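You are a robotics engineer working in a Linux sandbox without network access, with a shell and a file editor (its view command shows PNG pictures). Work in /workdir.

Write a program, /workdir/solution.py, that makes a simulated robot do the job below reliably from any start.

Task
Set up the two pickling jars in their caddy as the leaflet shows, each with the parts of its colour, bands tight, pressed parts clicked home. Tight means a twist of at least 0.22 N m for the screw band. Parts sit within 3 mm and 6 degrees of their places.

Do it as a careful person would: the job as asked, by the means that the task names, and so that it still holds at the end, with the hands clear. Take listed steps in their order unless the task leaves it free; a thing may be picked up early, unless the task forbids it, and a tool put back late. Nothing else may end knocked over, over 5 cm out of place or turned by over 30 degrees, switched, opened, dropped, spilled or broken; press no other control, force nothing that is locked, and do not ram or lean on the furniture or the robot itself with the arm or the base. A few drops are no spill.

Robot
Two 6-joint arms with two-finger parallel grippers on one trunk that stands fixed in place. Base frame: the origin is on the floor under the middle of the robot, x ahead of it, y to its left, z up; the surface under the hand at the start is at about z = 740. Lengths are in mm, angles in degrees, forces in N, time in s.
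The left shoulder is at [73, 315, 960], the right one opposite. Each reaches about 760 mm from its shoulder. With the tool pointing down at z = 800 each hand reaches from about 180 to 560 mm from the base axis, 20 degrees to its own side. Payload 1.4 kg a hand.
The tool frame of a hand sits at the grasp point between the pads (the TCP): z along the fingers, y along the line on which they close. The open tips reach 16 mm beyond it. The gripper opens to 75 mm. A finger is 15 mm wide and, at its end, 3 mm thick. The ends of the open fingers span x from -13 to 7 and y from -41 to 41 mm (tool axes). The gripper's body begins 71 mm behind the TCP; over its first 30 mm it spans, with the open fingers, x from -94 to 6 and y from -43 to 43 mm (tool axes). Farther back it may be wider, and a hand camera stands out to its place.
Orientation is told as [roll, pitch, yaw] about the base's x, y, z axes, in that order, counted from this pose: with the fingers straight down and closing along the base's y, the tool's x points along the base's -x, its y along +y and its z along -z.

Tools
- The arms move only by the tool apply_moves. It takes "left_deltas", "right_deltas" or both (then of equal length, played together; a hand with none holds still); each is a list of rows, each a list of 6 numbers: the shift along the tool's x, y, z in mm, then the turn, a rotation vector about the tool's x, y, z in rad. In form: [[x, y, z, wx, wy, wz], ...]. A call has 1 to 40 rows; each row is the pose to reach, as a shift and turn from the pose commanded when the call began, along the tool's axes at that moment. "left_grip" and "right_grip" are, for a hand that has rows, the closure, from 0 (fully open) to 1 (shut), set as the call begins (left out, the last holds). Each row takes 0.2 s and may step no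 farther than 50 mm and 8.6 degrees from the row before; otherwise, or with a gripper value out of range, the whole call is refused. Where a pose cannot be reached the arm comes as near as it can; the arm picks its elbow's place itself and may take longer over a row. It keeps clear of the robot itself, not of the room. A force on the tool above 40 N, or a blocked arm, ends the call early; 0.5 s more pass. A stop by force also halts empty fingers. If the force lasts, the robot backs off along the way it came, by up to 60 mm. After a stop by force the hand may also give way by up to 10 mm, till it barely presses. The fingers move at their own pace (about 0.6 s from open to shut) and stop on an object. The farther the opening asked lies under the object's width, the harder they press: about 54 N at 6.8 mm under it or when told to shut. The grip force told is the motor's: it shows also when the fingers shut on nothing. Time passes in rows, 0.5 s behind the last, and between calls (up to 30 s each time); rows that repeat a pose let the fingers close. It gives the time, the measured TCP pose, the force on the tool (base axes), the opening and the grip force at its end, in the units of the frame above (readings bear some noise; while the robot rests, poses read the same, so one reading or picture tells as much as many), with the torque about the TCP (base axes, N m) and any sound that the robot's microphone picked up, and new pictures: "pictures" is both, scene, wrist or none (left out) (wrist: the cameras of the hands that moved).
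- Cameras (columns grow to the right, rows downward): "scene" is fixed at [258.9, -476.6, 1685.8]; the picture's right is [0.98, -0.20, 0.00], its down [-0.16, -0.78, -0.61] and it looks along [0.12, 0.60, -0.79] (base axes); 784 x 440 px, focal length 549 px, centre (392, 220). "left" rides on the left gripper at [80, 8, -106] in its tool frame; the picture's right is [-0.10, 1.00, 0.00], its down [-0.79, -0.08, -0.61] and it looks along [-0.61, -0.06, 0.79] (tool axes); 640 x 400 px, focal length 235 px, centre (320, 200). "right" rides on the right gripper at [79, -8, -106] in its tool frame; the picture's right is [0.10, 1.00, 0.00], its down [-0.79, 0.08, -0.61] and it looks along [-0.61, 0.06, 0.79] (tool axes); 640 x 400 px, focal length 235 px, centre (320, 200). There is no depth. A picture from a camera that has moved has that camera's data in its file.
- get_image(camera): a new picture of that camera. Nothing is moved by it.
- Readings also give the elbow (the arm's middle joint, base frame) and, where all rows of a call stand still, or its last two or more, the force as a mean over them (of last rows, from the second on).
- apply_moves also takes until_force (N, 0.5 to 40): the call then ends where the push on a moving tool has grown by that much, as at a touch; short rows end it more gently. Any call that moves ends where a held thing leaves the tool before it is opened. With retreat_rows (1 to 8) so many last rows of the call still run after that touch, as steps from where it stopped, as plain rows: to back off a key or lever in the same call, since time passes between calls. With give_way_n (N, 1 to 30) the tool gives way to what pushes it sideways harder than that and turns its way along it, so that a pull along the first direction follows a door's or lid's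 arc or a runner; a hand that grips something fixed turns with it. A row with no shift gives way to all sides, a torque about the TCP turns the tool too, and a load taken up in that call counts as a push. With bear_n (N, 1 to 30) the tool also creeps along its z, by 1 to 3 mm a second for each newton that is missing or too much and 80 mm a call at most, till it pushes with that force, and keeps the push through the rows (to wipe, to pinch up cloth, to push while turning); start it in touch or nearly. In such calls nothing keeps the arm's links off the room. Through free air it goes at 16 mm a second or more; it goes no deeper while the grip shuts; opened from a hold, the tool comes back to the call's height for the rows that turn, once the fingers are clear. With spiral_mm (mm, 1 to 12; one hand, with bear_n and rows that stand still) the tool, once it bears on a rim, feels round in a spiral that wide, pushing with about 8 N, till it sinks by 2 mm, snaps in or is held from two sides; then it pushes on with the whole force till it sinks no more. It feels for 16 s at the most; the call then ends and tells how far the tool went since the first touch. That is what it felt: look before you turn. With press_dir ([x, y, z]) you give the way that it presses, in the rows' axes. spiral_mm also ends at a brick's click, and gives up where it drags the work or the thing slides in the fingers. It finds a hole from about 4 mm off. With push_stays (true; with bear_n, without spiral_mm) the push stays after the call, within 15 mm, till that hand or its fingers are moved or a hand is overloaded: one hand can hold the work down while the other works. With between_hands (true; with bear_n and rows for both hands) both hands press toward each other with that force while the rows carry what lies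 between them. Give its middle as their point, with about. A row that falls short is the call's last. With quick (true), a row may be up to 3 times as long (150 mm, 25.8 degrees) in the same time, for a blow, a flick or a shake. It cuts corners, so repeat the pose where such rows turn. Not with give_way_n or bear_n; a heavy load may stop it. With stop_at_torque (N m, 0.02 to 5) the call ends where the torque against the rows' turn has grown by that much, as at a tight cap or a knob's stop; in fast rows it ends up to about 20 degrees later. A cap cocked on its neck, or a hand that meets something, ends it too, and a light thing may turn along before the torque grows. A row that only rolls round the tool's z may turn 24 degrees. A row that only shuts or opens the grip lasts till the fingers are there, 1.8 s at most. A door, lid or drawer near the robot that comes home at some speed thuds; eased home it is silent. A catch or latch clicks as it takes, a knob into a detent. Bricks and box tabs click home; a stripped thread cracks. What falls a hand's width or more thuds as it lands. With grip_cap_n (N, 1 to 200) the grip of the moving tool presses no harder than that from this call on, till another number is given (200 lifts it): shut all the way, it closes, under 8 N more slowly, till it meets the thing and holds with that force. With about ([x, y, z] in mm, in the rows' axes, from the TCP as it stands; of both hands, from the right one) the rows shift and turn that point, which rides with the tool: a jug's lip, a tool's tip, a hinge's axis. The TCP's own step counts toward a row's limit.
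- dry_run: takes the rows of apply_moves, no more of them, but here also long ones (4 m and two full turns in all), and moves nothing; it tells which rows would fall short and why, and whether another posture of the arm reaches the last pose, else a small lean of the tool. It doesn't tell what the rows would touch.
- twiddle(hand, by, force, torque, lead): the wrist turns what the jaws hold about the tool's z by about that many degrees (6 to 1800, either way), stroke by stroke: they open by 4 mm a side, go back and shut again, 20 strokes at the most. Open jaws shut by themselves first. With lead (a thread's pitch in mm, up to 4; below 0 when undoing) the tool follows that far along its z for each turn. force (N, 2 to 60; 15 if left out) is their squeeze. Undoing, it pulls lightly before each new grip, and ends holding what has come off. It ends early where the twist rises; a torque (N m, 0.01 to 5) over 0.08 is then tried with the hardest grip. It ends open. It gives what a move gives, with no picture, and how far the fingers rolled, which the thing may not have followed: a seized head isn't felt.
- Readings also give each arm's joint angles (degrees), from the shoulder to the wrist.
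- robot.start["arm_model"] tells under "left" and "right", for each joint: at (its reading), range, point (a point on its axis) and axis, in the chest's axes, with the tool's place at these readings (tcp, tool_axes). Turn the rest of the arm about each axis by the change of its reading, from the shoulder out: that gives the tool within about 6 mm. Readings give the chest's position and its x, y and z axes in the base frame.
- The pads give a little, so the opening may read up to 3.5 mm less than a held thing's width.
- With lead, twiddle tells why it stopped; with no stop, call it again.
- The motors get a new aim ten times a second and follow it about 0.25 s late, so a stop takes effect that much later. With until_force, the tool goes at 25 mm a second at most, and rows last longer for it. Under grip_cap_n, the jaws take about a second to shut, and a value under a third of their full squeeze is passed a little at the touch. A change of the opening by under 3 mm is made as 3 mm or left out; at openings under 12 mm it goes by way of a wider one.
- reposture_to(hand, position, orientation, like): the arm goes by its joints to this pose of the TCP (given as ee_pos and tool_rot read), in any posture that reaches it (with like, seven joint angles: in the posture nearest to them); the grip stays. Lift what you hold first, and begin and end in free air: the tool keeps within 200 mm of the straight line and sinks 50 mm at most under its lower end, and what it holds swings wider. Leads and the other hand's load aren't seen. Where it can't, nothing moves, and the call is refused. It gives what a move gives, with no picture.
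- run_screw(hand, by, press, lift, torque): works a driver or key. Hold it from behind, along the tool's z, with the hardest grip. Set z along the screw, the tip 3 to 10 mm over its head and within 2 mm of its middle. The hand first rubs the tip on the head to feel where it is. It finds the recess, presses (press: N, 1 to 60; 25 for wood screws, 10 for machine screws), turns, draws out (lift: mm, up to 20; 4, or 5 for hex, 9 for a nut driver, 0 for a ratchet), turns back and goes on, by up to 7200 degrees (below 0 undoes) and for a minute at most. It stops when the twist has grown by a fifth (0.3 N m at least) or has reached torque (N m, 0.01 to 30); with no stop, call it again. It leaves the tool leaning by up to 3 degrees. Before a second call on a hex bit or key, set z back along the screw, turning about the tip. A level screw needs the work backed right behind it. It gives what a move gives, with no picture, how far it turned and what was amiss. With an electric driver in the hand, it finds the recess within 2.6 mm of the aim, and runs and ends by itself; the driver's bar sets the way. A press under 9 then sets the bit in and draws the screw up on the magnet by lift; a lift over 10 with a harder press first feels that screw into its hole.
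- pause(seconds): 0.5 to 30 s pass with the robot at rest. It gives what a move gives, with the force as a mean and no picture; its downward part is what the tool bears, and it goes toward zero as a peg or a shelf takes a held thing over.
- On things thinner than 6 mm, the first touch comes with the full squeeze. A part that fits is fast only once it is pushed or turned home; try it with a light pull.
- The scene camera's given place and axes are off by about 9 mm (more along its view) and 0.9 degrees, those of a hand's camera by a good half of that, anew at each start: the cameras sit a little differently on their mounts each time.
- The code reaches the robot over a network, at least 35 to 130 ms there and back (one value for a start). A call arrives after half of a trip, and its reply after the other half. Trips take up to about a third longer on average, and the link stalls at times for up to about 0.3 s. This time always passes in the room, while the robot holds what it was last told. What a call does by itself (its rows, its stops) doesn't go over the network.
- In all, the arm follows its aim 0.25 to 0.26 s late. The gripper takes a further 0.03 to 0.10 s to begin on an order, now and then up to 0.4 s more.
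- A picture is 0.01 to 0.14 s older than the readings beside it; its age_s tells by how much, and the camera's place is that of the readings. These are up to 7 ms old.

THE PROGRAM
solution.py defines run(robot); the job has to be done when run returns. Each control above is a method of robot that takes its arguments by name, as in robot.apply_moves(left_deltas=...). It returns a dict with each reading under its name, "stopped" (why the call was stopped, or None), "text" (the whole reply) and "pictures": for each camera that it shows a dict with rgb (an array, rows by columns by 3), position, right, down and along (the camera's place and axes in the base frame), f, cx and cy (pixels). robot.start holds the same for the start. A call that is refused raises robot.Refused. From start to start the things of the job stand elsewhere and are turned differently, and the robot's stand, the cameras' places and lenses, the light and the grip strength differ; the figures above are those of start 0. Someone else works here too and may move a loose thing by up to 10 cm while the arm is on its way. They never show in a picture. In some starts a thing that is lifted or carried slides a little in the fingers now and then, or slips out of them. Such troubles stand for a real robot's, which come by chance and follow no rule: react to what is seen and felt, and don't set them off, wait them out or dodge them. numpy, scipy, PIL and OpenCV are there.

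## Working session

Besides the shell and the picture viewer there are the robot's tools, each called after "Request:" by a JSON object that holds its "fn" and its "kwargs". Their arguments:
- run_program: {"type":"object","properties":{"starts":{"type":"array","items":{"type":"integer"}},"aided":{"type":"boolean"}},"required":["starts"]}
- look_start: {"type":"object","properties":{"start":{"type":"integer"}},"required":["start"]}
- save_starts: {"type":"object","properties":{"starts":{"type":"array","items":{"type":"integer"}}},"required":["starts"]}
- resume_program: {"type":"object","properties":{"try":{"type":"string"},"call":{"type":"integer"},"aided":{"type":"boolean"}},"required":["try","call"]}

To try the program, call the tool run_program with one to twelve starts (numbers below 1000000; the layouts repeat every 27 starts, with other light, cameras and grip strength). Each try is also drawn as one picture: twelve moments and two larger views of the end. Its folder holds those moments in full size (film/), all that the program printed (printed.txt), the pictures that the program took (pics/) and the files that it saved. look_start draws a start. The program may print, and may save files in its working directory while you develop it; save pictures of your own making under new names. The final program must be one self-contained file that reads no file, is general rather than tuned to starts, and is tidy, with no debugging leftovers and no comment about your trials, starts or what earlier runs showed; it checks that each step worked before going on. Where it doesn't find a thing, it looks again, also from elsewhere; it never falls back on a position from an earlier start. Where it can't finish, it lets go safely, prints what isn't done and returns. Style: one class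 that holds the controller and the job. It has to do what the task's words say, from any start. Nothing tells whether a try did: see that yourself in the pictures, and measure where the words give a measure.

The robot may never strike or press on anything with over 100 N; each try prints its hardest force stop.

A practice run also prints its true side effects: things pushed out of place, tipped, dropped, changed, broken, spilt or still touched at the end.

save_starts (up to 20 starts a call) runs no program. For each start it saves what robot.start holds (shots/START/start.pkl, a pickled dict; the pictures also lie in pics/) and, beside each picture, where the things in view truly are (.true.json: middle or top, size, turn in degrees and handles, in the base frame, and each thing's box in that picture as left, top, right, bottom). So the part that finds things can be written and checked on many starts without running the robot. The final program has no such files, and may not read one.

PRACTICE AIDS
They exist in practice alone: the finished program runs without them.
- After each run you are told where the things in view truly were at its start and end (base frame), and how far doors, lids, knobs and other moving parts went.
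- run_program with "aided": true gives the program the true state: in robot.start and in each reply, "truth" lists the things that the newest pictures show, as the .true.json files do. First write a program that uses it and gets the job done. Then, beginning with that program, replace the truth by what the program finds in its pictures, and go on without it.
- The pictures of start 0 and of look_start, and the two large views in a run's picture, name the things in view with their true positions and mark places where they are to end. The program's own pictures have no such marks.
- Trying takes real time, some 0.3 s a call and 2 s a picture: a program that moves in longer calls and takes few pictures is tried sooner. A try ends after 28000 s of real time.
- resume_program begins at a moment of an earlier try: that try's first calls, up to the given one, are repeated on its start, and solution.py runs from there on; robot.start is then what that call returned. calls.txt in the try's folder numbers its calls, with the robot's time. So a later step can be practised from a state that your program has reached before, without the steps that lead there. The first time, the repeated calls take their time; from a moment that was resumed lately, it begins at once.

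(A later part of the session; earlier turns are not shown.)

```bash
cd /workdir; cat src/f_move.py src/g_plan.py
```

```text
    # ------------------------------------------------------------ moving

    def take(self, reply):
        """Takes in the readings of a reply."""
        for arm in self.arms:
            q = self.joints_read(arm, reply)
            if abs(q - arm.q).max() > 0.002 or arm is self.active:
                self.assume(arm, q, np.clip(arm.slack + (q - arm.q) / np.radians(0.2), -1, 1))
            arm.present, arm.opening = (arm.q, arm.slack), reply[arm.side + "_gripper_width"]
            arm.force = np.array(reply.get(arm.side + "_mean force", reply[arm.side + "_ft_force"]))
            arm.moment = np.array(reply[arm.side + "_moment"])
        self.listen(reply.get("heard", ""))

    def listen(self, heard):
        """Counts the push fits that hold on the jar next to the hand; one that pops open is taken for the uppermost."""
        tool = self.pose(self.active)[:3, 3]
        jar = min(self.things[:2], key=lambda jar: length(self.middle(jar) - tool))
        fits = [thing for thing in self.things if thing.kind in CLICKING and thing.jar == jar.jar and thing.parent]
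        count = sum(thing.fast for thing in fits) + heard.count("snap") - heard.count("pop")
        for index, thing in enumerate(fits):
            thing.fast, thing.done = index < count, thing.done and index < count

    def return_to_present(self):
        """Puts the arms of the model back, after earlier pictures were recalled."""
        for arm in self.arms:
            self.assume(arm, *arm.present)

    def rejoin(self, arm):
        """Sets the command to the present posture, since a call that ends early leaves it unknown."""
        q, tool = arm.q, tool_at(arm.geometry, arm.q)
        with suppress(self.robot.Refused):
            self.take(self.robot.reposture_to(
                hand=arm.side, position=tool[:3, 3].tolist(),
                orientation=Rotation.from_matrix(tool[:3, :3] @ DOWN).as_euler("xyz", degrees=True).tolist(),
                like=np.insert(np.degrees(REST + arm.geometry.sign * q), 2, 0).tolist()))
            arm.command, arm.astray = q, False

    def send(self, arm, commands, opening=None, **options):
        """Plays rows of joint commands, in as many calls as they need; gives the last reply."""
        if arm.astray:
            self.rejoin(arm)
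        self.active, commands = arm, subdivided(arm.geometry, arm.command, commands)
        if opening is not None:
            options[arm.side + "_grip"], arm.shut = 1 - opening / OPEN, opening == 0
        for first in range(0, len(commands), 40):
            part = commands[first:first + 40]
            rows = pose_to_step(inverse(tool_at(arm.geometry, arm.command)) @ tool_at(arm.geometry, part))
            reply = self.robot.apply_moves(**{arm.side + "_deltas": rows.tolist()}, **options)
            self.take(reply)
            arm.command = part[-1]
            if reply["stopped"] or "out of reach" in reply["text"]:
                arm.command, arm.astray = arm.q, True
                if reply["stopped"] and "stop_at_torque" in options:
                    break
                raise Mishap(reply["stopped"] or "the arm can't get there")
        return reply

    def true_links(self, arm, q):
        errors = (error_terms(arm.geometry, q, arm.load, arm.slack) * arm.errors).sum(-2)
        return self.pose(arm.base) @ frame(-arm.geometry.points[0]) @ links(arm.geometry, q + errors)

    def joints_to(self, arm, T):
        """The joint readings at which the tool truly stands at T."""
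        q = true = joints_for(arm.geometry, frame(arm.geometry.points[0]) @ inverse(self.pose(arm.base)) @ T)
        for _ in range(2):
            q = true - (error_terms(arm.geometry, q, arm.load, arm.slack) * arm.errors).sum(-2)
        return q

    def yielding(self, arm, force, point=None, twist=0.0):
        """How far the command has to lead the joints for the tool to exert a force and a twist about the vertical."""
        poses = self.true_links(arm, arm.q)
        point = poses[6, :3, 3] if point is None else point
        return (torques(poses, point, force) + np.multiply.outer(twist, joint_axes(poses)[:, 2])) / STIFFNESS

    def follow(self, arm, postures, speed, **options):
        """Moves through free air along postures, with the command ahead by what friction and load hold back."""
        path = np.vstack([arm.q, paced(arm.geometry, [arm.q, *postures], speed)])
        lead, commands = arm.command - arm.q, []
        for step, q in zip(np.diff(path, axis=0), path[1:]):
            steady = FRICTION * np.sign(step) - self.yielding(arm, arm.load)
            lead = lead + (steady - lead) * np.minimum(abs(step) / (2 * FRICTION), 1)
            commands.append(q + lead)
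        return self.send(arm, commands, **options)

    def shortfall(self, arm, q, T):
        """By how many mm a posture, kept within the joints' limits, misses a pose."""
        tool = self.true_links(arm, np.clip(q, *arm.geometry.limits.T))[..., 6, :, :]
        return length(apply(tool, FINGER) - apply(T, FINGER)).max(-1)

    def glide(self, arm, goal, speed=12, **options):
        """Moves the tool along a straight line."""
        start = self.pose(arm)
        step, shares = pose_to_step(inverse(start) @ goal), np.linspace(0, 1, 7)[1:, None]
        tools = start @ step_to_pose(shares * step)
        postures = self.joints_to(arm, tools)
        if self.shortfall(arm, postures, tools).max() > 6:
            raise Mishap("a pose is out of reach")
        return self.follow(arm, postures, speed, **options)

    def settle(self, arm, goal, sideways, upward, tries=4):
        """Repeats a short move until the held thing's foot, or else the pads, are within these tolerances."""
        point = np.r_[arm.held.local[:3, 3] if arm.held else PAD, 1]
        for _ in range(tries):
            tool = self.pose(arm)
            miss, turn = (tool - goal) @ point, pose_to_step(inverse(tool) @ goal)[3:]
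            if length(miss[:2]) < sideways and abs(miss[2]) < upward and length(turn) < 0.025:
                return
            self.glide(arm, goal)
        arm.astray = abs(arm.command - arm.q).max() > 0.1

    def grip(self, arm, opening, force=200):
        """Sets the fingers and waits for them."""
        self.send(arm, [arm.command], opening, grip_cap_n=force)
        for _ in range(4):
            before = arm.opening
            self.send(arm, [arm.command] * 2)
            if abs(arm.opening - before) < 0.5:
                break

    def snap(self, arm):
        return self.new_view(arm, self.robot.get_image(camera=arm.side)["pictures"][arm.side])

    def look(self, arm):
        """Takes a picture with a hand's camera and brings the model up to date."""
        view = self.snap(arm)
        if arm.opening > OPEN - 1:
            self.observe(view, arm.fingers, least=0.48)
        self.observe_all(view)
        if sum(thing.size * (1 if thing.seen else -1) for thing in self.things if thing.seen is not None) < 0:
            self.distrust(arm, 8)
            self.observe_all(view)
        for thing in self.things:
            if thing.kind == "jar" and thing.done and thing.known and thing.size > 42:
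                self.refit_stack(view, thing)
        self.follow_changes(view)
        return view

    def clearance(self, arm, q, balls, ignored=(), touched=(), alone=False, credit=0):
        """The least gap between the arm and its surroundings, for each posture.

        The fingers alone may come near the things in touched, where None stands for the table.
        The credit is added to the gap at the trunk, which the robot keeps by itself.
        """
        poses = self.true_links(arm, q)
        P = np.concatenate([apply(poses[..., 6, :, :], balls[:, :3]), arm_balls(poses)], axis=-2)
        radii = np.r_[balls[:, 3], ARM_RADII]
        fingers = 100 * (np.arange(len(radii)) < 2 * len(FINGER_BALLS))
        things = [thing for thing in self.things if thing not in ignored and thing is not arm.held]
        gaps = [P[..., 2] - TABLE + fingers * (None in touched),
                self.room(P, [thing for thing in things if thing not in touched]),
                self.room(P, [thing for thing in things if thing in touched]) + fingers]
        gaps += [edge[2] + (100 if abs(edge[1]) > 0.7 else 0) - P[..., :2] @ edge[:2]
                 for edge in self.table_edges if edge[0] > -0.7]
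        if self.leaflet is not None:
            x, y, z = np.moveaxis(apply(inverse(self.leaflet), P), -1, 0)
            gaps.append(np.max([0.48 * z - 0.88 * x, abs(y) - LEAFLET[0, 1], z - LEAFLET[2, 2], -x], axis=0) - 8)
        other = self.true_links(self.other(arm), self.other(arm).q)
        centres = np.vstack([apply(other[6], np.array([[-15, 0, -30], [-44, 0, -100], [60, 0, -115]])), arm_balls(other)])
        gaps += [length(P - centre) - radius for centre, radius in zip(centres, (70, 75, 60, 60, 50, 50)) if not alone]
        return np.minimum((np.min(gaps, axis=0) - radii).min(-1), trunk_gap(arm.geometry, q, balls) + credit)

    def other(self, arm):
        return self.arms[arm is self.arms[0]]

    def balls(self, arm):
        """Balls that fill the hand and mark the corners of what it holds."""
        load = apply(arm.held.local, corners(arm.held.form)) if arm.held else np.zeros((0, 3))
        return np.vstack([hand_balls(arm.opening), np.pad(load, ((0, 0), (0, 1)))])

    def withdraw(self, arm):
        """Takes the hand straight up, or back where it can't rise, until it is clear of everything."""
        for _ in range(4):
            tool, balls = self.pose(arm), self.balls(arm)
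            now, steps = self.clearance(arm, arm.q, balls), np.arange(6, 127, 6.0)
            ways = UP - np.multiply.outer([0, 0.5, 1.5, 9], tool[:3, 2])
            goals = frame((ways / length(ways)[:, None])[:, None] * steps[:, None]) @ tool
            q = self.joints_to(arm, goals)
            gaps = self.clearance(arm, q, balls)
            rank = np.arange(len(ways))[:, None]
            fine = ((gaps > now - 1.5) | (rank == 0)) & (self.shortfall(arm, q, goals) < 3)
            worth = np.minimum(gaps, 15) - steps / 30 - rank - 25 * np.maximum(min(arm.q[2], STRETCHED) - q[..., 2], 0)
            worth = np.where(np.logical_and.accumulate(fine, axis=1), worth, -np.inf)
            if now > 10 or worth.max() < now + 1:
                break
            self.glide(arm, goals.reshape(-1, 4, 4)[worth.argmax()])

    def detours(self, arm, q):
        """Raised, drawn back and tipped postures near one end of a path, and what each costs."""
        tool = self.true_links(arm, q)[6]
        inward = (arm.geometry.points[0] - tool[:3, 3]) * [1, 1, 0]
        inward /= length(inward)
        swings = (0,) if arm.held and arm.held.kind == "jar" else (0, -0.25, 0.25)
        up, back, swing = np.array(list(product(range(0, 241, 30), (*range(0, 241, 40), -40, -80), swings))).T[..., None]
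        turns = Rotation.from_rotvec(swing * np.cross(inward, UP)).as_matrix()
        postures = self.joints_to(arm, frame(tool[:3, 3] + up * UP + back * inward, turns @ tool[:3, :3]))
        fits = (joint_margin(arm.geometry, postures) > 0.05) & (postures[:, 2] > min(q[2], STRETCHED) - 0.02)
        postures[0], fits[0] = q, True
        return postures[fits], (up + 0.8 * abs(back) + 300 * abs(swing))[fits, 0]

    def route(self, arm, goal):
        """The shortest clear path to a posture, by way of one detour at each end."""
        balls, ends = self.balls(arm), np.array([arm.q, goal])
        tips, gaps = self.true_links(arm, ends)[:, 6, :3, 3], self.clearance(arm, ends, balls, credit=14)
        (firsts, first_costs), (lasts, last_costs) = (self.detours(arm, q) for q in ends)
        costs = first_costs[:, None] + last_costs + 60 * length(firsts[:, None] - lasts)

        def clear(start, end, margin):
            q = np.linspace(start, end, int(abs(end - start).sum() / 0.04) + 3)
            away = length(self.true_links(arm, q)[:, None, 6, :3, 3] - tips)
            return (self.clearance(arm, q, balls, credit=14) > np.minimum((gaps - 2 + 0.2 * away).min(1), margin)).all()

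        for margin in (22, 10):
            leaves = cache(lambda i: clear(ends[0], firsts[i], margin))
            arrives = cache(lambda j: clear(lasts[j], goal, margin))
            pairs = zip(*np.unravel_index(costs.argsort(axis=None), costs.shape))
            for i, j in islice(((i, j) for i, j in pairs if leaves(i) and arrives(j)), 1500):
                if clear(firsts[i], lasts[j], margin):
                    return [firsts[i], lasts[j], goal]
        raise Mishap("no clear path")

    def travel(self, arm, goal):
        """Takes the tool to a pose along a clear path, once the other arm is out of the way."""
        if self.other(arm).out:
            self.park(self.other(arm))
        arm.out, arm.goal, self.active = True, self.joints_to(arm, goal), arm
        self.withdraw(arm)
        self.follow(arm, self.route(arm, arm.goal), 25 if arm.held else 40)

    def park(self, arm):
        pitch = np.radians(lean(self.pose(arm))) if arm.held and arm.held.kind == "jar" else 0.0
        goal = hand_pose((235, 400 * arm.outward, 985), 0.5 * arm.outward, pitch)
        self.withdraw(arm)
        self.follow(arm, self.route(arm, self.joints_to(arm, goal)), 40)
        arm.out = False

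    # ------------------------------------------------------------ planning

    @contextmanager
    def foreseen(self, thing):
        """Shows the model as it will be at a part's turn, with the earlier parts in their seats."""
        earlier = [(t, t.parent, t.local) for t in self.order[:self.order.index(thing)] if not t.done]
        for other, *_ in earlier:
            other.parent, other.local = self.seat_of(other)
        try:
            yield
        finally:
            for other, parent, local in earlier:
                other.parent, other.local = parent, local

    def grasp_kinds(self, thing):
        """The tool's poses in a part's frame at which the pads hold it, and the leeway of their lean."""
        part = PARTS[thing.kind]
        sideways = thing.upset or part.tilts[0] > 0 and thing.parent is not self.seat_of(thing)[0]
        pitches = np.radians(np.arange(*(-180, 180) if thing.righting else (-130, 131) if sideways else (-60, 46), 5))
        yaws = np.radians(np.arange(0, 360, 15 if thing.form.turns else 360))
        kinds = hand_pose(pad_height(thing, pitches)[:, None] * UP, yaws[:, None], pitches)
        return kinds.reshape(-1, 4, 4), 45 if sideways else part.leeway

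    def grasps(self, thing, pose, kinds, support, leeway, awkward=False):
        """For each arm and each kind of grasp of a part at a pose: its cost, and the tool's best pose for it.

        Awkward grasps are searched more finely, and may have one finger lower than the other.
        """
        part, on_end = PARTS[thing.kind], abs(pose[2, 2]) > 0.97
        yaws = np.radians(np.arange(0, 360, 360 if thing.form.turns else 180 if not on_end else 5 if awkward else 15))
        most = awkward * (part.roll if on_end else 30)
        yaws, rolls = np.array(list(product(yaws, np.radians(np.arange(-most, most + 1, 10 if on_end else 5))))).T[:, :, None]
        tools = raised(rolled(pose @ standing(yaws) @ kinds, rolls), 7 * abs(rolls) * (not on_end))
        balls = hand_balls(min(thing.width + (10 if support else 16), OPEN))
        rise = part.depth - part.rest + 15 if support else 35
        middle = apply(pose, thing.form.middle[None])
        others = [t for t in self.things if t is not thing and t not in ancestors(support)]
        possible = (tools[..., 2, 2] < 0.1) & ((apply(tools, balls[:, :3])[..., 2] - balls[:, 3]).min(-1) > TABLE - 0.5)
        cost = np.full((2,) + possible.shape, np.inf)
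        for arm, row in zip(self.arms, cost):
            fits = possible & (joint_margin(arm.geometry, joints_for(arm.geometry, tools)) > -0.05)
            q = self.joints_to(arm, raised(tools[fits], np.array([[0], [rise / 2], [rise]])))
            margin = np.degrees(joint_margin(arm.geometry, q).min(0))
            fits[fits], q, margin = margin > 8, q[:, margin > 8], margin[margin > 8]
            if fits.any():
                gap = self.clearance(arm, q, balls, [thing], [None] + ancestors(support), alone=True).min(0)
                rays = (apply(tools[fits], arm.camera.local[None, :3, 3]) - middle) * np.linspace(0.15, 0.7, 7)[:, None]
                row[fits] = np.where(gap > 3, 0, np.inf) + (
                    8 * ramp(gap, 20, 0) ** 2 + 6 * ramp(margin, 30, 6) ** 2 + ((lean(tools[fits]) - part.lean) / leeway) ** 2
                    + (q[0, :, 5] / 1.6) ** 2 + (q[0, :, 4] / 0.6) ** 2 + 3 * ramp(self.room(middle + rays, others).min(1), 6, 0)
                    + sum(3 * np.exp(-(length(q[2] - goal) / 0.4) ** 2) for goal in arm.shunned))
        cost += (rolls / 0.2) ** 2
        if support:
            cost += 12 * ramp(lean(tools), 15, 35) + 12 * (thing.kind == "bell") * ramp(lean(tools), -25, -55)
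        if thing.kind == "band" and support:
            cost += sum(np.minimum(np.roll(cost, step, axis=1), 20) for step in (-2, -1, 1, 2)) / 8
        return Record(cost=cost.min(1).ravel(), tools=tools[cost.argmin(1), np.arange(len(kinds))].reshape(-1, 4, 4))

    def free_spots(self, thing):
        """Poses on the table, well apart, at which a part could be set down; a fallen one may be let go askew."""
        form, tilts = thing.form, PARTS[thing.kind].tilts
        cells = MAP[::2, ::2].reshape(-1, 3)
        cells = cells[(self.on_table(cells) > 55) & (cells[:, 0] > 230) & (cells[:, 0] < 560) & (abs(cells[:, 1]) < 560)]
        room = self.room(cells + 8 * UP, [t for t in self.things if t is not thing], 120.0) - form.bound
        spots = []
        for cell, free in sorted(zip(cells, room), key=lambda pair: -min(pair[1], 45) + abs(pair[0][0] - 380) / 20):
            if free > 12 - form.height / 4 and all(length(cell - spot) > 70 for spot in spots):
                spots.append(cell)
        if thing.upset:
            spots = sorted(spots[:12], key=lambda spot: length(spot - self.middle(thing)))[:5]
            steady = np.degrees(np.arctan2(form.hull[0].r[0], form.height / 2))
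            tilts = [t for t in tilts if t < 180] + [share * steady for share in (0.3, 0.6, 0.85) if tilts[0] == 0]
            tilts += [100] * int(tilt(self.pose(thing)) > 160)
        yaws = heading(self.pose(self.caddy)[:3, 0]) + np.radians(np.arange(0, 360, 30))
        return [frame(spot) @ stand for spot in spots for t in tilts[:None if thing.upset else 1]
                for stand in resting(thing.kind, t, yaws[:None if t or form.turns else 1])]

    def plan(self, thing, away=False):
        """The next leg of a part's way: to its seat, or to a spot on the table, for a new grasp or to put it away."""
        part, pose, (support, seat) = PARTS[thing.kind], self.pose(thing), self.seat_of(thing)
        held = thing.parent in self.arms
        if not held:
            thing.righting = thing.upset and (tilt(pose) > 100 or 2 * thing.form.radius > part.width + 1)
            thing.width = 2 * thing.form.radius if thing.righting else part.width
        fresh, leeway = self.grasp_kinds(thing)

        def options(kinds, spots):
            return [self.grasps(thing, self.pose(support) @ seat, kinds, support, leeway)] + [
                self.grasps(thing, spot, kinds, None, leeway) for spot in spots]

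        def onward(spots):
            if thing.upset:
                return [RELAY * (1 + tilt(spot) / 30) for spot in spots]
            with self.foreseen(thing):
                costs = np.array([end.cost for end in options(fresh, spots)])
            legs = np.array([(costs + row).min(1) for row in costs]) + RELAY
            best = np.minimum(legs[0], (legs[1:] + legs[0, 1:, None]).min(0, initial=np.inf))
            return list(np.minimum(best[1:], HOPELESS if away else np.inf))

        if held:
            kinds = inverse(thing.local)[None]
            kinds = kinds if thing.form.turns else standing(np.pi / 2 - heading(kinds[0, :3, 1])) @ kinds
            start = Record(cost=np.array([0 if arm.held is thing else np.inf for arm in self.arms]), tools=[pose] * 2)
        else:
            kinds, start = fresh, self.grasps(thing, pose, fresh, thing.parent, leeway)
            if start.cost.min() > RELAY and thing.parent is None:
                start = self.grasps(thing, pose, fresh, None, leeway, awkward=True)
        ends, spots, rest = options(kinds, []), [], [np.inf if away or thing.righting else 0]
        reached = np.isfinite(start.cost).any()
        if reached and (start.cost + ends[0].cost).min() + rest[0] > RELAY + 2 and (away or not self.seated(thing)):
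            spots = self.free_spots(thing)
            ends, rest = options(kinds, spots), rest + onward(spots)
        total = np.array([start.cost + end.cost + more for end, more in zip(ends, rest)])
        index, way = np.unravel_index(total.argmin(), total.shape)
        return Record(arm=self.arms[2 * way // total.shape[1]], grasp=inverse(pose) @ start.tools[way], reached=reached,
                      spot=spots[index - 1] if index else None, tool=ends[index].tools[way], cost=total[index, way])

    def plan_drag(self, thing):
        """How the shut fingers, hooked over a part's far rim or into a band, can draw it to where it can be gripped."""
        pose, (kinds, leeway) = self.pose(thing), self.grasp_kinds(thing)
        body, others = apply(pose, corners(thing.form)), [t for t in self.things if t is not thing]
        foot = self.middle(thing) * [1, 1, 0]
        yaws, pitches, rolls = np.radians(list(product((-20, 0, 20), range(-65, -19, 5), range(-105, 106, 15)))).T
        best = Record(cost=np.inf)
        for arm, aside, far in product(self.arms, np.radians(range(-45, 46, 15)), (30, 45, 60)):
            way = heading(foot - arm.geometry.points[0]) + aside
            ahead = spin(2, way)[:, 0]
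            rim = body[(body @ (ahead + 2 * UP)).argmax()]
            rim = foot + rim[2] * UP + ahead * (-thing.form.solids[-1].r[-1] if thing.kind == "band" else (rim - foot) @ ahead)
            slopes = frame(rim, spin(2, way + yaws) @ spin(1, pitches) @ DOWN)
            tools, shift = slopes @ frame(HOOK, spin(2, rolls)) @ frame(-TIP), -far * ahead
            q = self.joints_to(arm, frame([30 * UP, 0 * UP, shift / 2, shift, shift + 30 * UP])[:, None] @ tools)
            margin = np.degrees(joint_margin(arm.geometry, q).min(0))
            fits = margin > 6
            if fits.any() and self.room(body + np.linspace(0.2, 1, 5)[:, None, None] * shift, others).min() > 6:
                gap = self.clearance(arm, q[:, fits], hand_balls(0), [thing], [None], alone=True).min(0)
                cost = (np.where(gap > 4, 8 * ramp(gap, 20, 0) ** 2, np.inf) + 6 * ramp(margin[fits], 30, 6) ** 2
                        + (6 * pitches ** 2 + 3 * np.cos(rolls) ** 2 + 12 * yaws ** 2)[fits] + far / 20 + 2 * aside ** 2
                        + min(self.grasps(thing, frame(shift) @ pose, kinds, None, leeway).cost.min(), HOPELESS))
                if cost.min() < best.cost:
                    best = Record(cost=cost.min(), arm=arm, shift=shift, touch=inverse(pose) @ tools[fits][cost.argmin()])
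        return best

    def barred(self, thing):
        """Whether a part had better be fetched now, because it will be hard to get at when its turn comes."""
        with self.foreseen(thing):
            later = self.plan(thing)
        return not later.reached or later.cost > 2 * RELAY + 2 and min(later.cost - 2, HOPELESS) > self.plan(thing, True).cost

    def inspect(self, point, eyes, appeal=None):
        """Looks at a point with a free hand, from a place that appeals and is apart from the earlier ones in eyes."""
        choices = []
        for arm in self.arms:
            yaws, pitches, ranges = np.array(list(product(range(-75, 76, 25), range(-45, 16, 15), (200, 240, 300, 400)))).T
            R = spin(2, heading(point - arm.geometry.points[0]) + np.radians(yaws)) @ spin(1, np.radians(pitches)) @ DOWN
            places = point - ranges[:, None] * (R @ [-0.3, 0, 0.95])
            tools = frame(places, R) @ frame(-arm.camera.local[:3, 3])
            q = self.joints_to(arm, tools)
            fits = (joint_margin(arm.geometry, q) > 0.15) & (self.clearance(arm, q, hand_balls(OPEN), alone=True) > 35)
            blind = self.room(point + (places - point)[:, None] * np.linspace(0.25, 0.7, 7)[:, None], self.things).min(1) < 3
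            choices += [(min([200, *(length(eye - other) for other in eyes)]) / 150 - far / 400 + 0.2 * (arm is self.active)
                         + (appeal(eye) if appeal else 2 * (eye - point)[2] / far) - hid, arm, tool, eye)
                        for tool, eye, far, hid in zip(tools[fits], places[fits], ranges[fits], blind[fits]) if not arm.held]
        if not choices:
            return self.look(self.active)
        _, arm, tool, eye = max(choices, key=lambda choice: choice[0])
        eyes.append(eye)
        self.travel(arm, tool)
        return self.look(arm)
```

```bash
cd /workdir; cat src/h_work.py
```

```text
    # ------------------------------------------------------------ taking

    def hold(self, arm, thing):
        """Makes a thing ride with the tool in the model, with its axis midway between the pads."""
        local, rates = self.relative(arm, thing)
        rows = rates @ self.covariance
        self.covariance[thing.slot], self.covariance[:, thing.slot] = rows, rows.T
        to_thing, skew = adjoint(inverse(local) @ frame(PAD)), abs(np.degrees(local[1, 2]))
        self.covariance[thing.slot, thing.slot] = rows @ rates.T + to_thing @ doubt((0.4, 2, 0.4), (2 + skew, 1, 1)) @ to_thing.T
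        thing.parent, thing.local, thing.snags, thing.clearest, arm.held = arm, local, 0, 0, thing
        thing.loose = to_thing @ doubt((3, 0, 3), (skew / 2, 5, 0)) @ to_thing.T
        sideways = local[1, :3]
        points = np.array([[0, 0, apply(inverse(local), PAD[None])[0, 2] + z] for z in (-18, 18)])
        rates = np.c_[[sideways] * 2, np.cross(points, sideways)] / 0.25
        self.correct(arm, thing, Record(A=local, H=rates.T @ rates, b=-rates.T @ apply(local, points)[:, 1] / 0.25))

    def sight(self, arm, thing):
        """Takes a picture that must not belie a thing's place."""
        if not self.confirm(self.look(arm), thing):
            raise Mishap("it isn't seen where it was")

    def close_on(self, arm, thing, grasp):
        """Brings the pads to their place on a part, and shuts them."""
        self.settle(arm, self.pose(thing) @ grasp, 1.0, 0.9, 6)
        self.grip(arm, 0, PARTS[thing.kind].squeeze)
        if not -8 < arm.opening - thing.width < 3:
            thing.misses += 1
            self.suspect_fall(thing)
            raise Mishap("the fingers missed it")
        self.hold(arm, thing)

    def pick(self, arm, thing, grasp):
        """Comes down on a part from above and grips it."""
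        planned, opening = self.pose(thing) @ grasp, min(thing.width + (10 if thing.parent else 16), OPEN)
        self.send(arm, [arm.command] * 2, opening)
        self.travel(arm, raised(planned, 35))
        self.sight(arm, thing)
        tool = self.pose(thing) @ grasp
        q = self.joints_to(arm, raised(tool, np.array([0, 15, 30])))
        gap = self.clearance(arm, q, hand_balls(opening), [thing], [None] + ancestors(thing.parent)).min()
        if gap < 1 or length(pose_to_step(inverse(planned) @ tool) / [15, 15, 15, 0.3, 0.3, 0.3]) > 1:
            raise Mishap("things stand otherwise than planned")
        self.settle(arm, raised(tool, 30), 3, 10)
        self.glide(arm, raised(tool, 5))
        self.sight(arm, thing)
        self.close_on(arm, thing, grasp)
        arm.taken_at = self.pose(arm)

    def drag(self, thing):
        """Draws a part that no grasp reaches nearer, with the shut fingertips bearing on it."""
        leg = self.plan_drag(thing)
        if np.isinf(leg.cost):
            raise DeadEnd("it is out of reach")
        arm, planned = leg.arm, self.pose(thing) @ leg.touch
        self.grip(arm, 0)
        self.travel(arm, raised(planned, 35))
        self.sight(arm, thing)
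        if length((self.pose(thing) @ leg.touch - planned)[:3, 3]) > 15:
            raise Mishap("things stand otherwise than planned")
        self.settle(arm, raised(self.pose(thing) @ leg.touch, 14), 2, 3)
        self.sight(arm, thing)
        self.settle(arm, self.pose(thing) @ leg.touch, 2.5, 2.5, 2)
        arm.load = (0.5 if thing.kind == "band" else 1.5) * UP
        self.send(arm, np.linspace(arm.command, arm.q - self.yielding(arm, arm.load), 4)[1:])
        self.glide(arm, frame(leg.shift) @ self.pose(arm), 6)
        arm.load = np.zeros(3)
        self.relax(arm)
        self.put_on_table(thing, frame(0.9 * leg.shift) @ self.pose(thing), 6, 5)
        self.glide(arm, raised(self.pose(arm), 35))
        self.grip(arm, 30)
        self.sight(arm, thing)

    def lift(self, arm, rise):
        arm.load = -PARTS[arm.held.kind].weight * UP
        self.glide(arm, raised(self.pose(arm), rise))
        self.sight(arm, arm.held)

    # ------------------------------------------------------------ placing

    def seat_of(self, thing):
        """The thing that a part belongs on, and its pose there."""
        part = PARTS[thing.kind]
        support = next(t for t in self.things if t.kind == part.on and (t is self.caddy or t.jar == thing.jar))
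        return support, frame((POCKETS[thing.jar] if thing.kind == "jar" else 0, 0, part.height))

    def offset(self, thing):
        """A part's pose, counted from its seat."""
        support, seat = self.seat_of(thing)
        return inverse(self.pose(support) @ seat) @ self.pose(thing)

    def seated(self, thing):
        """Whether a part is in its seat, though perhaps not yet pressed or screwed home."""
        T, part = self.offset(thing), PARTS[thing.kind]
        aside = length(apply(T, thing.form.middle[None])[0, :2])
        if thing.kind in FASTENED or thing.kind == "bell" and thing.parent not in self.arms:
            return thing.fast or thing.threaded or aside < 6.5 and -5 < T[2, 3] < part.stays and tilt(T) < 11
        return (aside < (2.8 if part.push else 2.3) and -4 < T[2, 3] < (part.stays if thing.parent in self.arms else 2.8)
                and tilt(T) < 5.5 and not (thing.form.turns and T[0, 0] < np.cos(0.1)))

    def aim(self, arm, seat, planned):
        """The tool's pose that brings the held thing to a seat; a round thing is turned as planned."""
        local = arm.held.local
        if not arm.held.form.turns:
            R = (inverse(seat) @ planned @ local)[:3, :3]
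            seat = seat @ standing(np.arctan2(R[1, 0] - R[0, 1], R[0, 0] + R[1, 1]))
        return seat @ inverse(local)

    def pushing(self, arm, force, twist=0.0):
        """The command that presses the held thing down where it is."""
        middle = apply(self.pose(arm.held), arm.held.form.middle[None])[0]
        return arm.q + self.yielding(arm, -force * UP, middle, twist)

    def relax(self, arm):
        """Takes the command back to where the arm is, so that it presses on nothing."""
        self.send(arm, np.linspace(arm.command, arm.q, 4)[1:])

    def jostle(self, thing):
        """Takes into the model that work on a part may have shifted its jar in the pocket, and the caddy."""
        for other in ancestors(self.seat_of(thing)[0]):
            shift, turn = {"jar": (0.4, 0.8), "caddy": (0.3, 0.1)}.get(other.kind, (0, 0))
            self.covariance[other.slot, other.slot] += doubt((shift, shift, 0), (0, 0, turn))

    def bear(self, arm, force):
        """Lets the held thing sink under a light push."""
        lead = self.pushing(arm, force) - arm.q
        goal = arm.q + lead * min(MOST_LEAD / length(lead), 1)
        self.send(arm, [*np.linspace(arm.command, goal, 4)[1:], goal, goal])
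        self.relax(arm)

    def let_go(self, arm, spare):
        thing, arm.held, arm.load = arm.held, None, np.zeros(3)
        self.grip(arm, min(thing.width + spare, OPEN))

    def set_down(self, arm, spot, planned):
        """Sets the held part on a free spot of the table."""
        thing = arm.held
        self.travel(arm, raised(self.aim(arm, spot, planned), 25))
        self.confirm(self.look(arm), thing)
        self.settle(arm, raised(self.aim(arm, spot, planned), 6), 3, 3)
        self.settle(arm, raised(self.aim(arm, spot, planned), -0.5), 3, 1.5, 2)
        self.bear(arm, 1)
        self.put_on_table(thing, frame((self.pose(thing) - spot)[:3, 3] * [1, 1, 0]) @ spot, 2, 5)
        thing.upset = abs(tilt(spot) - PARTS[thing.kind].tilts[0]) > 1
        self.let_go(arm, 16)
        self.withdraw(arm)
        if thing.upset:
            self.lose(thing)
        else:
            self.sight(arm, thing)

    def put_back(self, arm):
        """Lets go of a part that can be taken nowhere else, at the place where it was gripped."""
        thing = arm.held
        lowest = apply(arm.taken_at @ thing.local, corners(thing.form))[:, 2].min()
        tool = raised(arm.taken_at, max(TABLE - lowest, 0) + 2)
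        self.travel(arm, raised(tool, 35))
        self.glide(arm, tool)
        self.lose(thing)
        self.let_go(arm, 16)
        self.withdraw(arm)

    def insert(self, arm, planned):
        """Lines the held part up over the mouth of its seat and lowers it in."""
        thing, part = arm.held, PARTS[arm.held.kind]
        support, seat = self.seat_of(thing)

        def over(height, aside=np.zeros(2)):
            return self.aim(arm, self.pose(support) @ seat @ frame([*aside, height]), planned)

        def line_up(height, aside=np.zeros(2)):
            for _ in range(4):
                self.settle(arm, over(height, aside), 0.7, 1.5)
                self.sight(arm, thing)
                if length(self.offset(thing)[:2, 3] - aside) < 0.9:
                    break

        def sink(height, aside):
            self.glide(arm, over(height, aside), 5)
            for force in (3,) if thing.kind in LOOSE else (3, 6):
                if self.offset(thing)[2, 3] > height + 3:
                    self.bear(arm, force)
                    self.jostle(thing)
            return self.offset(thing)[2, 3] < height + 3

        before = self.pose(support)[:3, 3]
        self.travel(arm, over(part.depth + 18))
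        view = self.look(arm)
        if not self.confirm(view, self.caddy) or length(self.pose(support)[:3, 3] - before) > 15:
            raise Mishap("its seat isn't where it was")
        if not self.confirm(view, thing):
            raise Mishap("it isn't seen between the fingers")
        for attempt in range(5):
            aside = 1.3 * (attempt > 1) * spin(2, 2.1 * attempt)[:2, 0]
            self.settle(arm, over(part.depth + 9), 2, 4)
            line_up(part.depth + 3.5, aside)
            rest, balls = part.rest, hand_balls(arm.opening)
            if thing.kind == "bell":
                P = apply(inverse(thing.local), balls[:, :3])
                rest = part.depth + 4.5 - (P[:, 2] - balls[:, 3])[length(P[:, :2]) - balls[:, 3] < 25].min(initial=30)
            steps = np.linspace(max(part.depth - 8, rest), rest, 1 + int(part.depth - rest) // 10)
            if all(sink(height, aside) for height in steps):
                if part.push:
                    self.bear(arm, part.push)
                elif thing.kind in LOOSE:
                    eye = (inverse(self.pose(support)) @ self.pose(arm.camera))[:2, 3]
                    line_up(rest, -0.8 * (thing.kind == "bell") * eye / length(eye))
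                return
        raise Mishap("it doesn't go in")

    def leave(self, arm):
        """Lets go of a part in its seat, and looks how it sits."""
        thing = arm.held
        (support, seat), T = self.seat_of(thing), self.offset(thing)
        height = np.clip(T[2, 3], 0, PARTS["band"].rest) if thing.kind == "band" and not thing.fast else 0
        self.attach(thing, support, seat @ frame([*np.clip(T[:2, 3], -1, 1), height], spin(2, heading(T[:3, 0]))),
                    doubt((1, 1, 1.5), (1.5, 1.5, 2 * bool(thing.form.turns))), doubt((3, 3, 5), (5, 5, 0)))
        thing.upset = False
        self.jostle(thing)
        self.let_go(arm, 10)
        self.withdraw(arm)
        self.confirm(self.look(arm), thing)
        thing.misses = int(not thing.seen)

    def pin(self, thing):
        """Takes into the model that a part which is home has only a little play."""
        support, seat = self.seat_of(thing)
        play = 2.0 if thing.kind in LOOSE else 0.7 if thing.kind == "jar" else 0.4
        H = np.linalg.inv(doubt((play, play, 0.3), (0.4, 0.4, 1.5 if thing.form.turns else 1e3)))
        home = seat if thing.form.turns else seat @ standing(heading(self.offset(thing)[:3, 0]))
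        self.correct(support, thing, Record(A=home, H=H, b=np.zeros(6)))
        thing.loose, thing.done = doubt((1, 1, 0), (0, 0, 2)) * (thing.kind == "jar"), True

    # ------------------------------------------------------------ fastening

    def press(self, arm):
        """Presses on the held part, harder each time, until it clicks."""
        self.grip(arm, 0, 45)
        for force in (12, 17, 22, 26, 30):
            shares = np.r_[0.2:1.1:0.2, 1, 1, 0.75, 0.5][:, None]
            self.send(arm, arm.q + shares * (self.pushing(arm, force) - arm.q))
            for _ in range(2):
                self.relax(arm)
            if arm.held.fast:
                break

    def swing(self, arm, band, tool, sense):
        """The postures of a tool's turn about a band's axis, as far as the way is clear and the elbow stays bent."""
        support, seat = self.seat_of(band)
        axis = self.pose(support) @ seat
        q = self.joints_to(arm, axis @ standing(sense * np.radians(np.arange(2.5, 101, 2.5))) @ inverse(axis) @ tool)
        gap = self.clearance(arm, q, hand_balls(OPEN), [band], ancestors(support))
        spare = np.min([joint_margin(arm.geometry, q) - 0.08, q[:, 2] - arm.geometry.limits[2, 0] - 0.35,
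                        (gap - 6) / 200, 0.8 - abs(q[:, 4]), 1.8 - abs(q[:, 5])], axis=0)
        return q[np.logical_and.accumulate((spare > 0) | (np.diff(spare, append=-9) > 0.001) & (gap > 2))]

    def grip_anew(self, arm, band):
        """Lets go of the band and takes it farther back, leaning the fingers so that the next stroke is long."""
        def grasp(pitch):
            tool = inverse(self.pose(band)) @ self.pose(arm)
            return hand_pose(pad_height(band, pitch) * UP, heading(tool[:3, 1]) - np.pi / 2, pitch)

        support, seat = self.seat_of(band)
        pitches = np.radians(np.clip(lean(inverse(band.local)) + np.array([0, -6, 6, -12]), -56, 20))
        height = np.clip(self.offset(band)[2, 3], 0, PARTS["band"].rest)
        self.attach(band, support, seat @ frame(height * UP), doubt((0.4, 0.4, 1.5), (1, 1, 0)), doubt((2, 2, 3), 2))
        self.jostle(band)
        self.let_go(arm, OPEN)
        backs, onwards = ([self.swing(arm, band, self.pose(band) @ grasp(pitch), sense) for pitch in pitches] for sense in (1, -1))
        strokes = np.array([min(len(back) + len(onward), 32) for back, onward in zip(backs, onwards)])
        best = (strokes - 1.5 * np.arange(len(pitches))).argmax()
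        if strokes[best] < 8:
            raise Mishap("there is no room to turn it")
        self.follow(arm, [arm.q, *backs[best][::-4][::-1]], 20)
        self.sight(arm, band)
        self.close_on(arm, band, grasp(pitches[best]))

    def tight(self, arm):
        """Twists the held band with a bounded torque, and tells whether it stands up to that."""
        self.grip(arm, 0)
        for turn in range(10):
            goal = self.pushing(arm, 3, -(TIGHT + 0.23) / max(self.pose(arm)[2, 2] ** 2, 0.7))
            self.send(arm, [(arm.command + goal) / 2, goal, goal, goal])
            twist = arm.moment[2]
            if twist > TIGHT or turn > 2 and twist < 0.15:
                break
        self.relax(arm)
        return twist > TIGHT

    def tighten(self, arm):
        """Screws the held band down, stroke by stroke."""
        band = arm.held
        band.threaded = True
        for _ in range(20):
            q = self.swing(arm, band, self.pose(arm), -1)
            if len(q) > 2:
                lead = self.pushing(arm, 3) - arm.q + FRICTION * np.clip(np.diff(q, axis=0, prepend=[arm.q]) / 0.004, -1, 1)
                self.send(arm, np.linspace(arm.command, arm.q + lead[0], 3)[1:])
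                if self.send(arm, q + lead, stop_at_torque=0.15)["stopped"] or arm.moment[2] > 0.15:
                    band.fast = self.tight(arm)
                    if band.fast:
                        return
                    continue
                self.relax(arm)
            self.grip_anew(arm, band)
        raise Mishap("it doesn't get tight")
```

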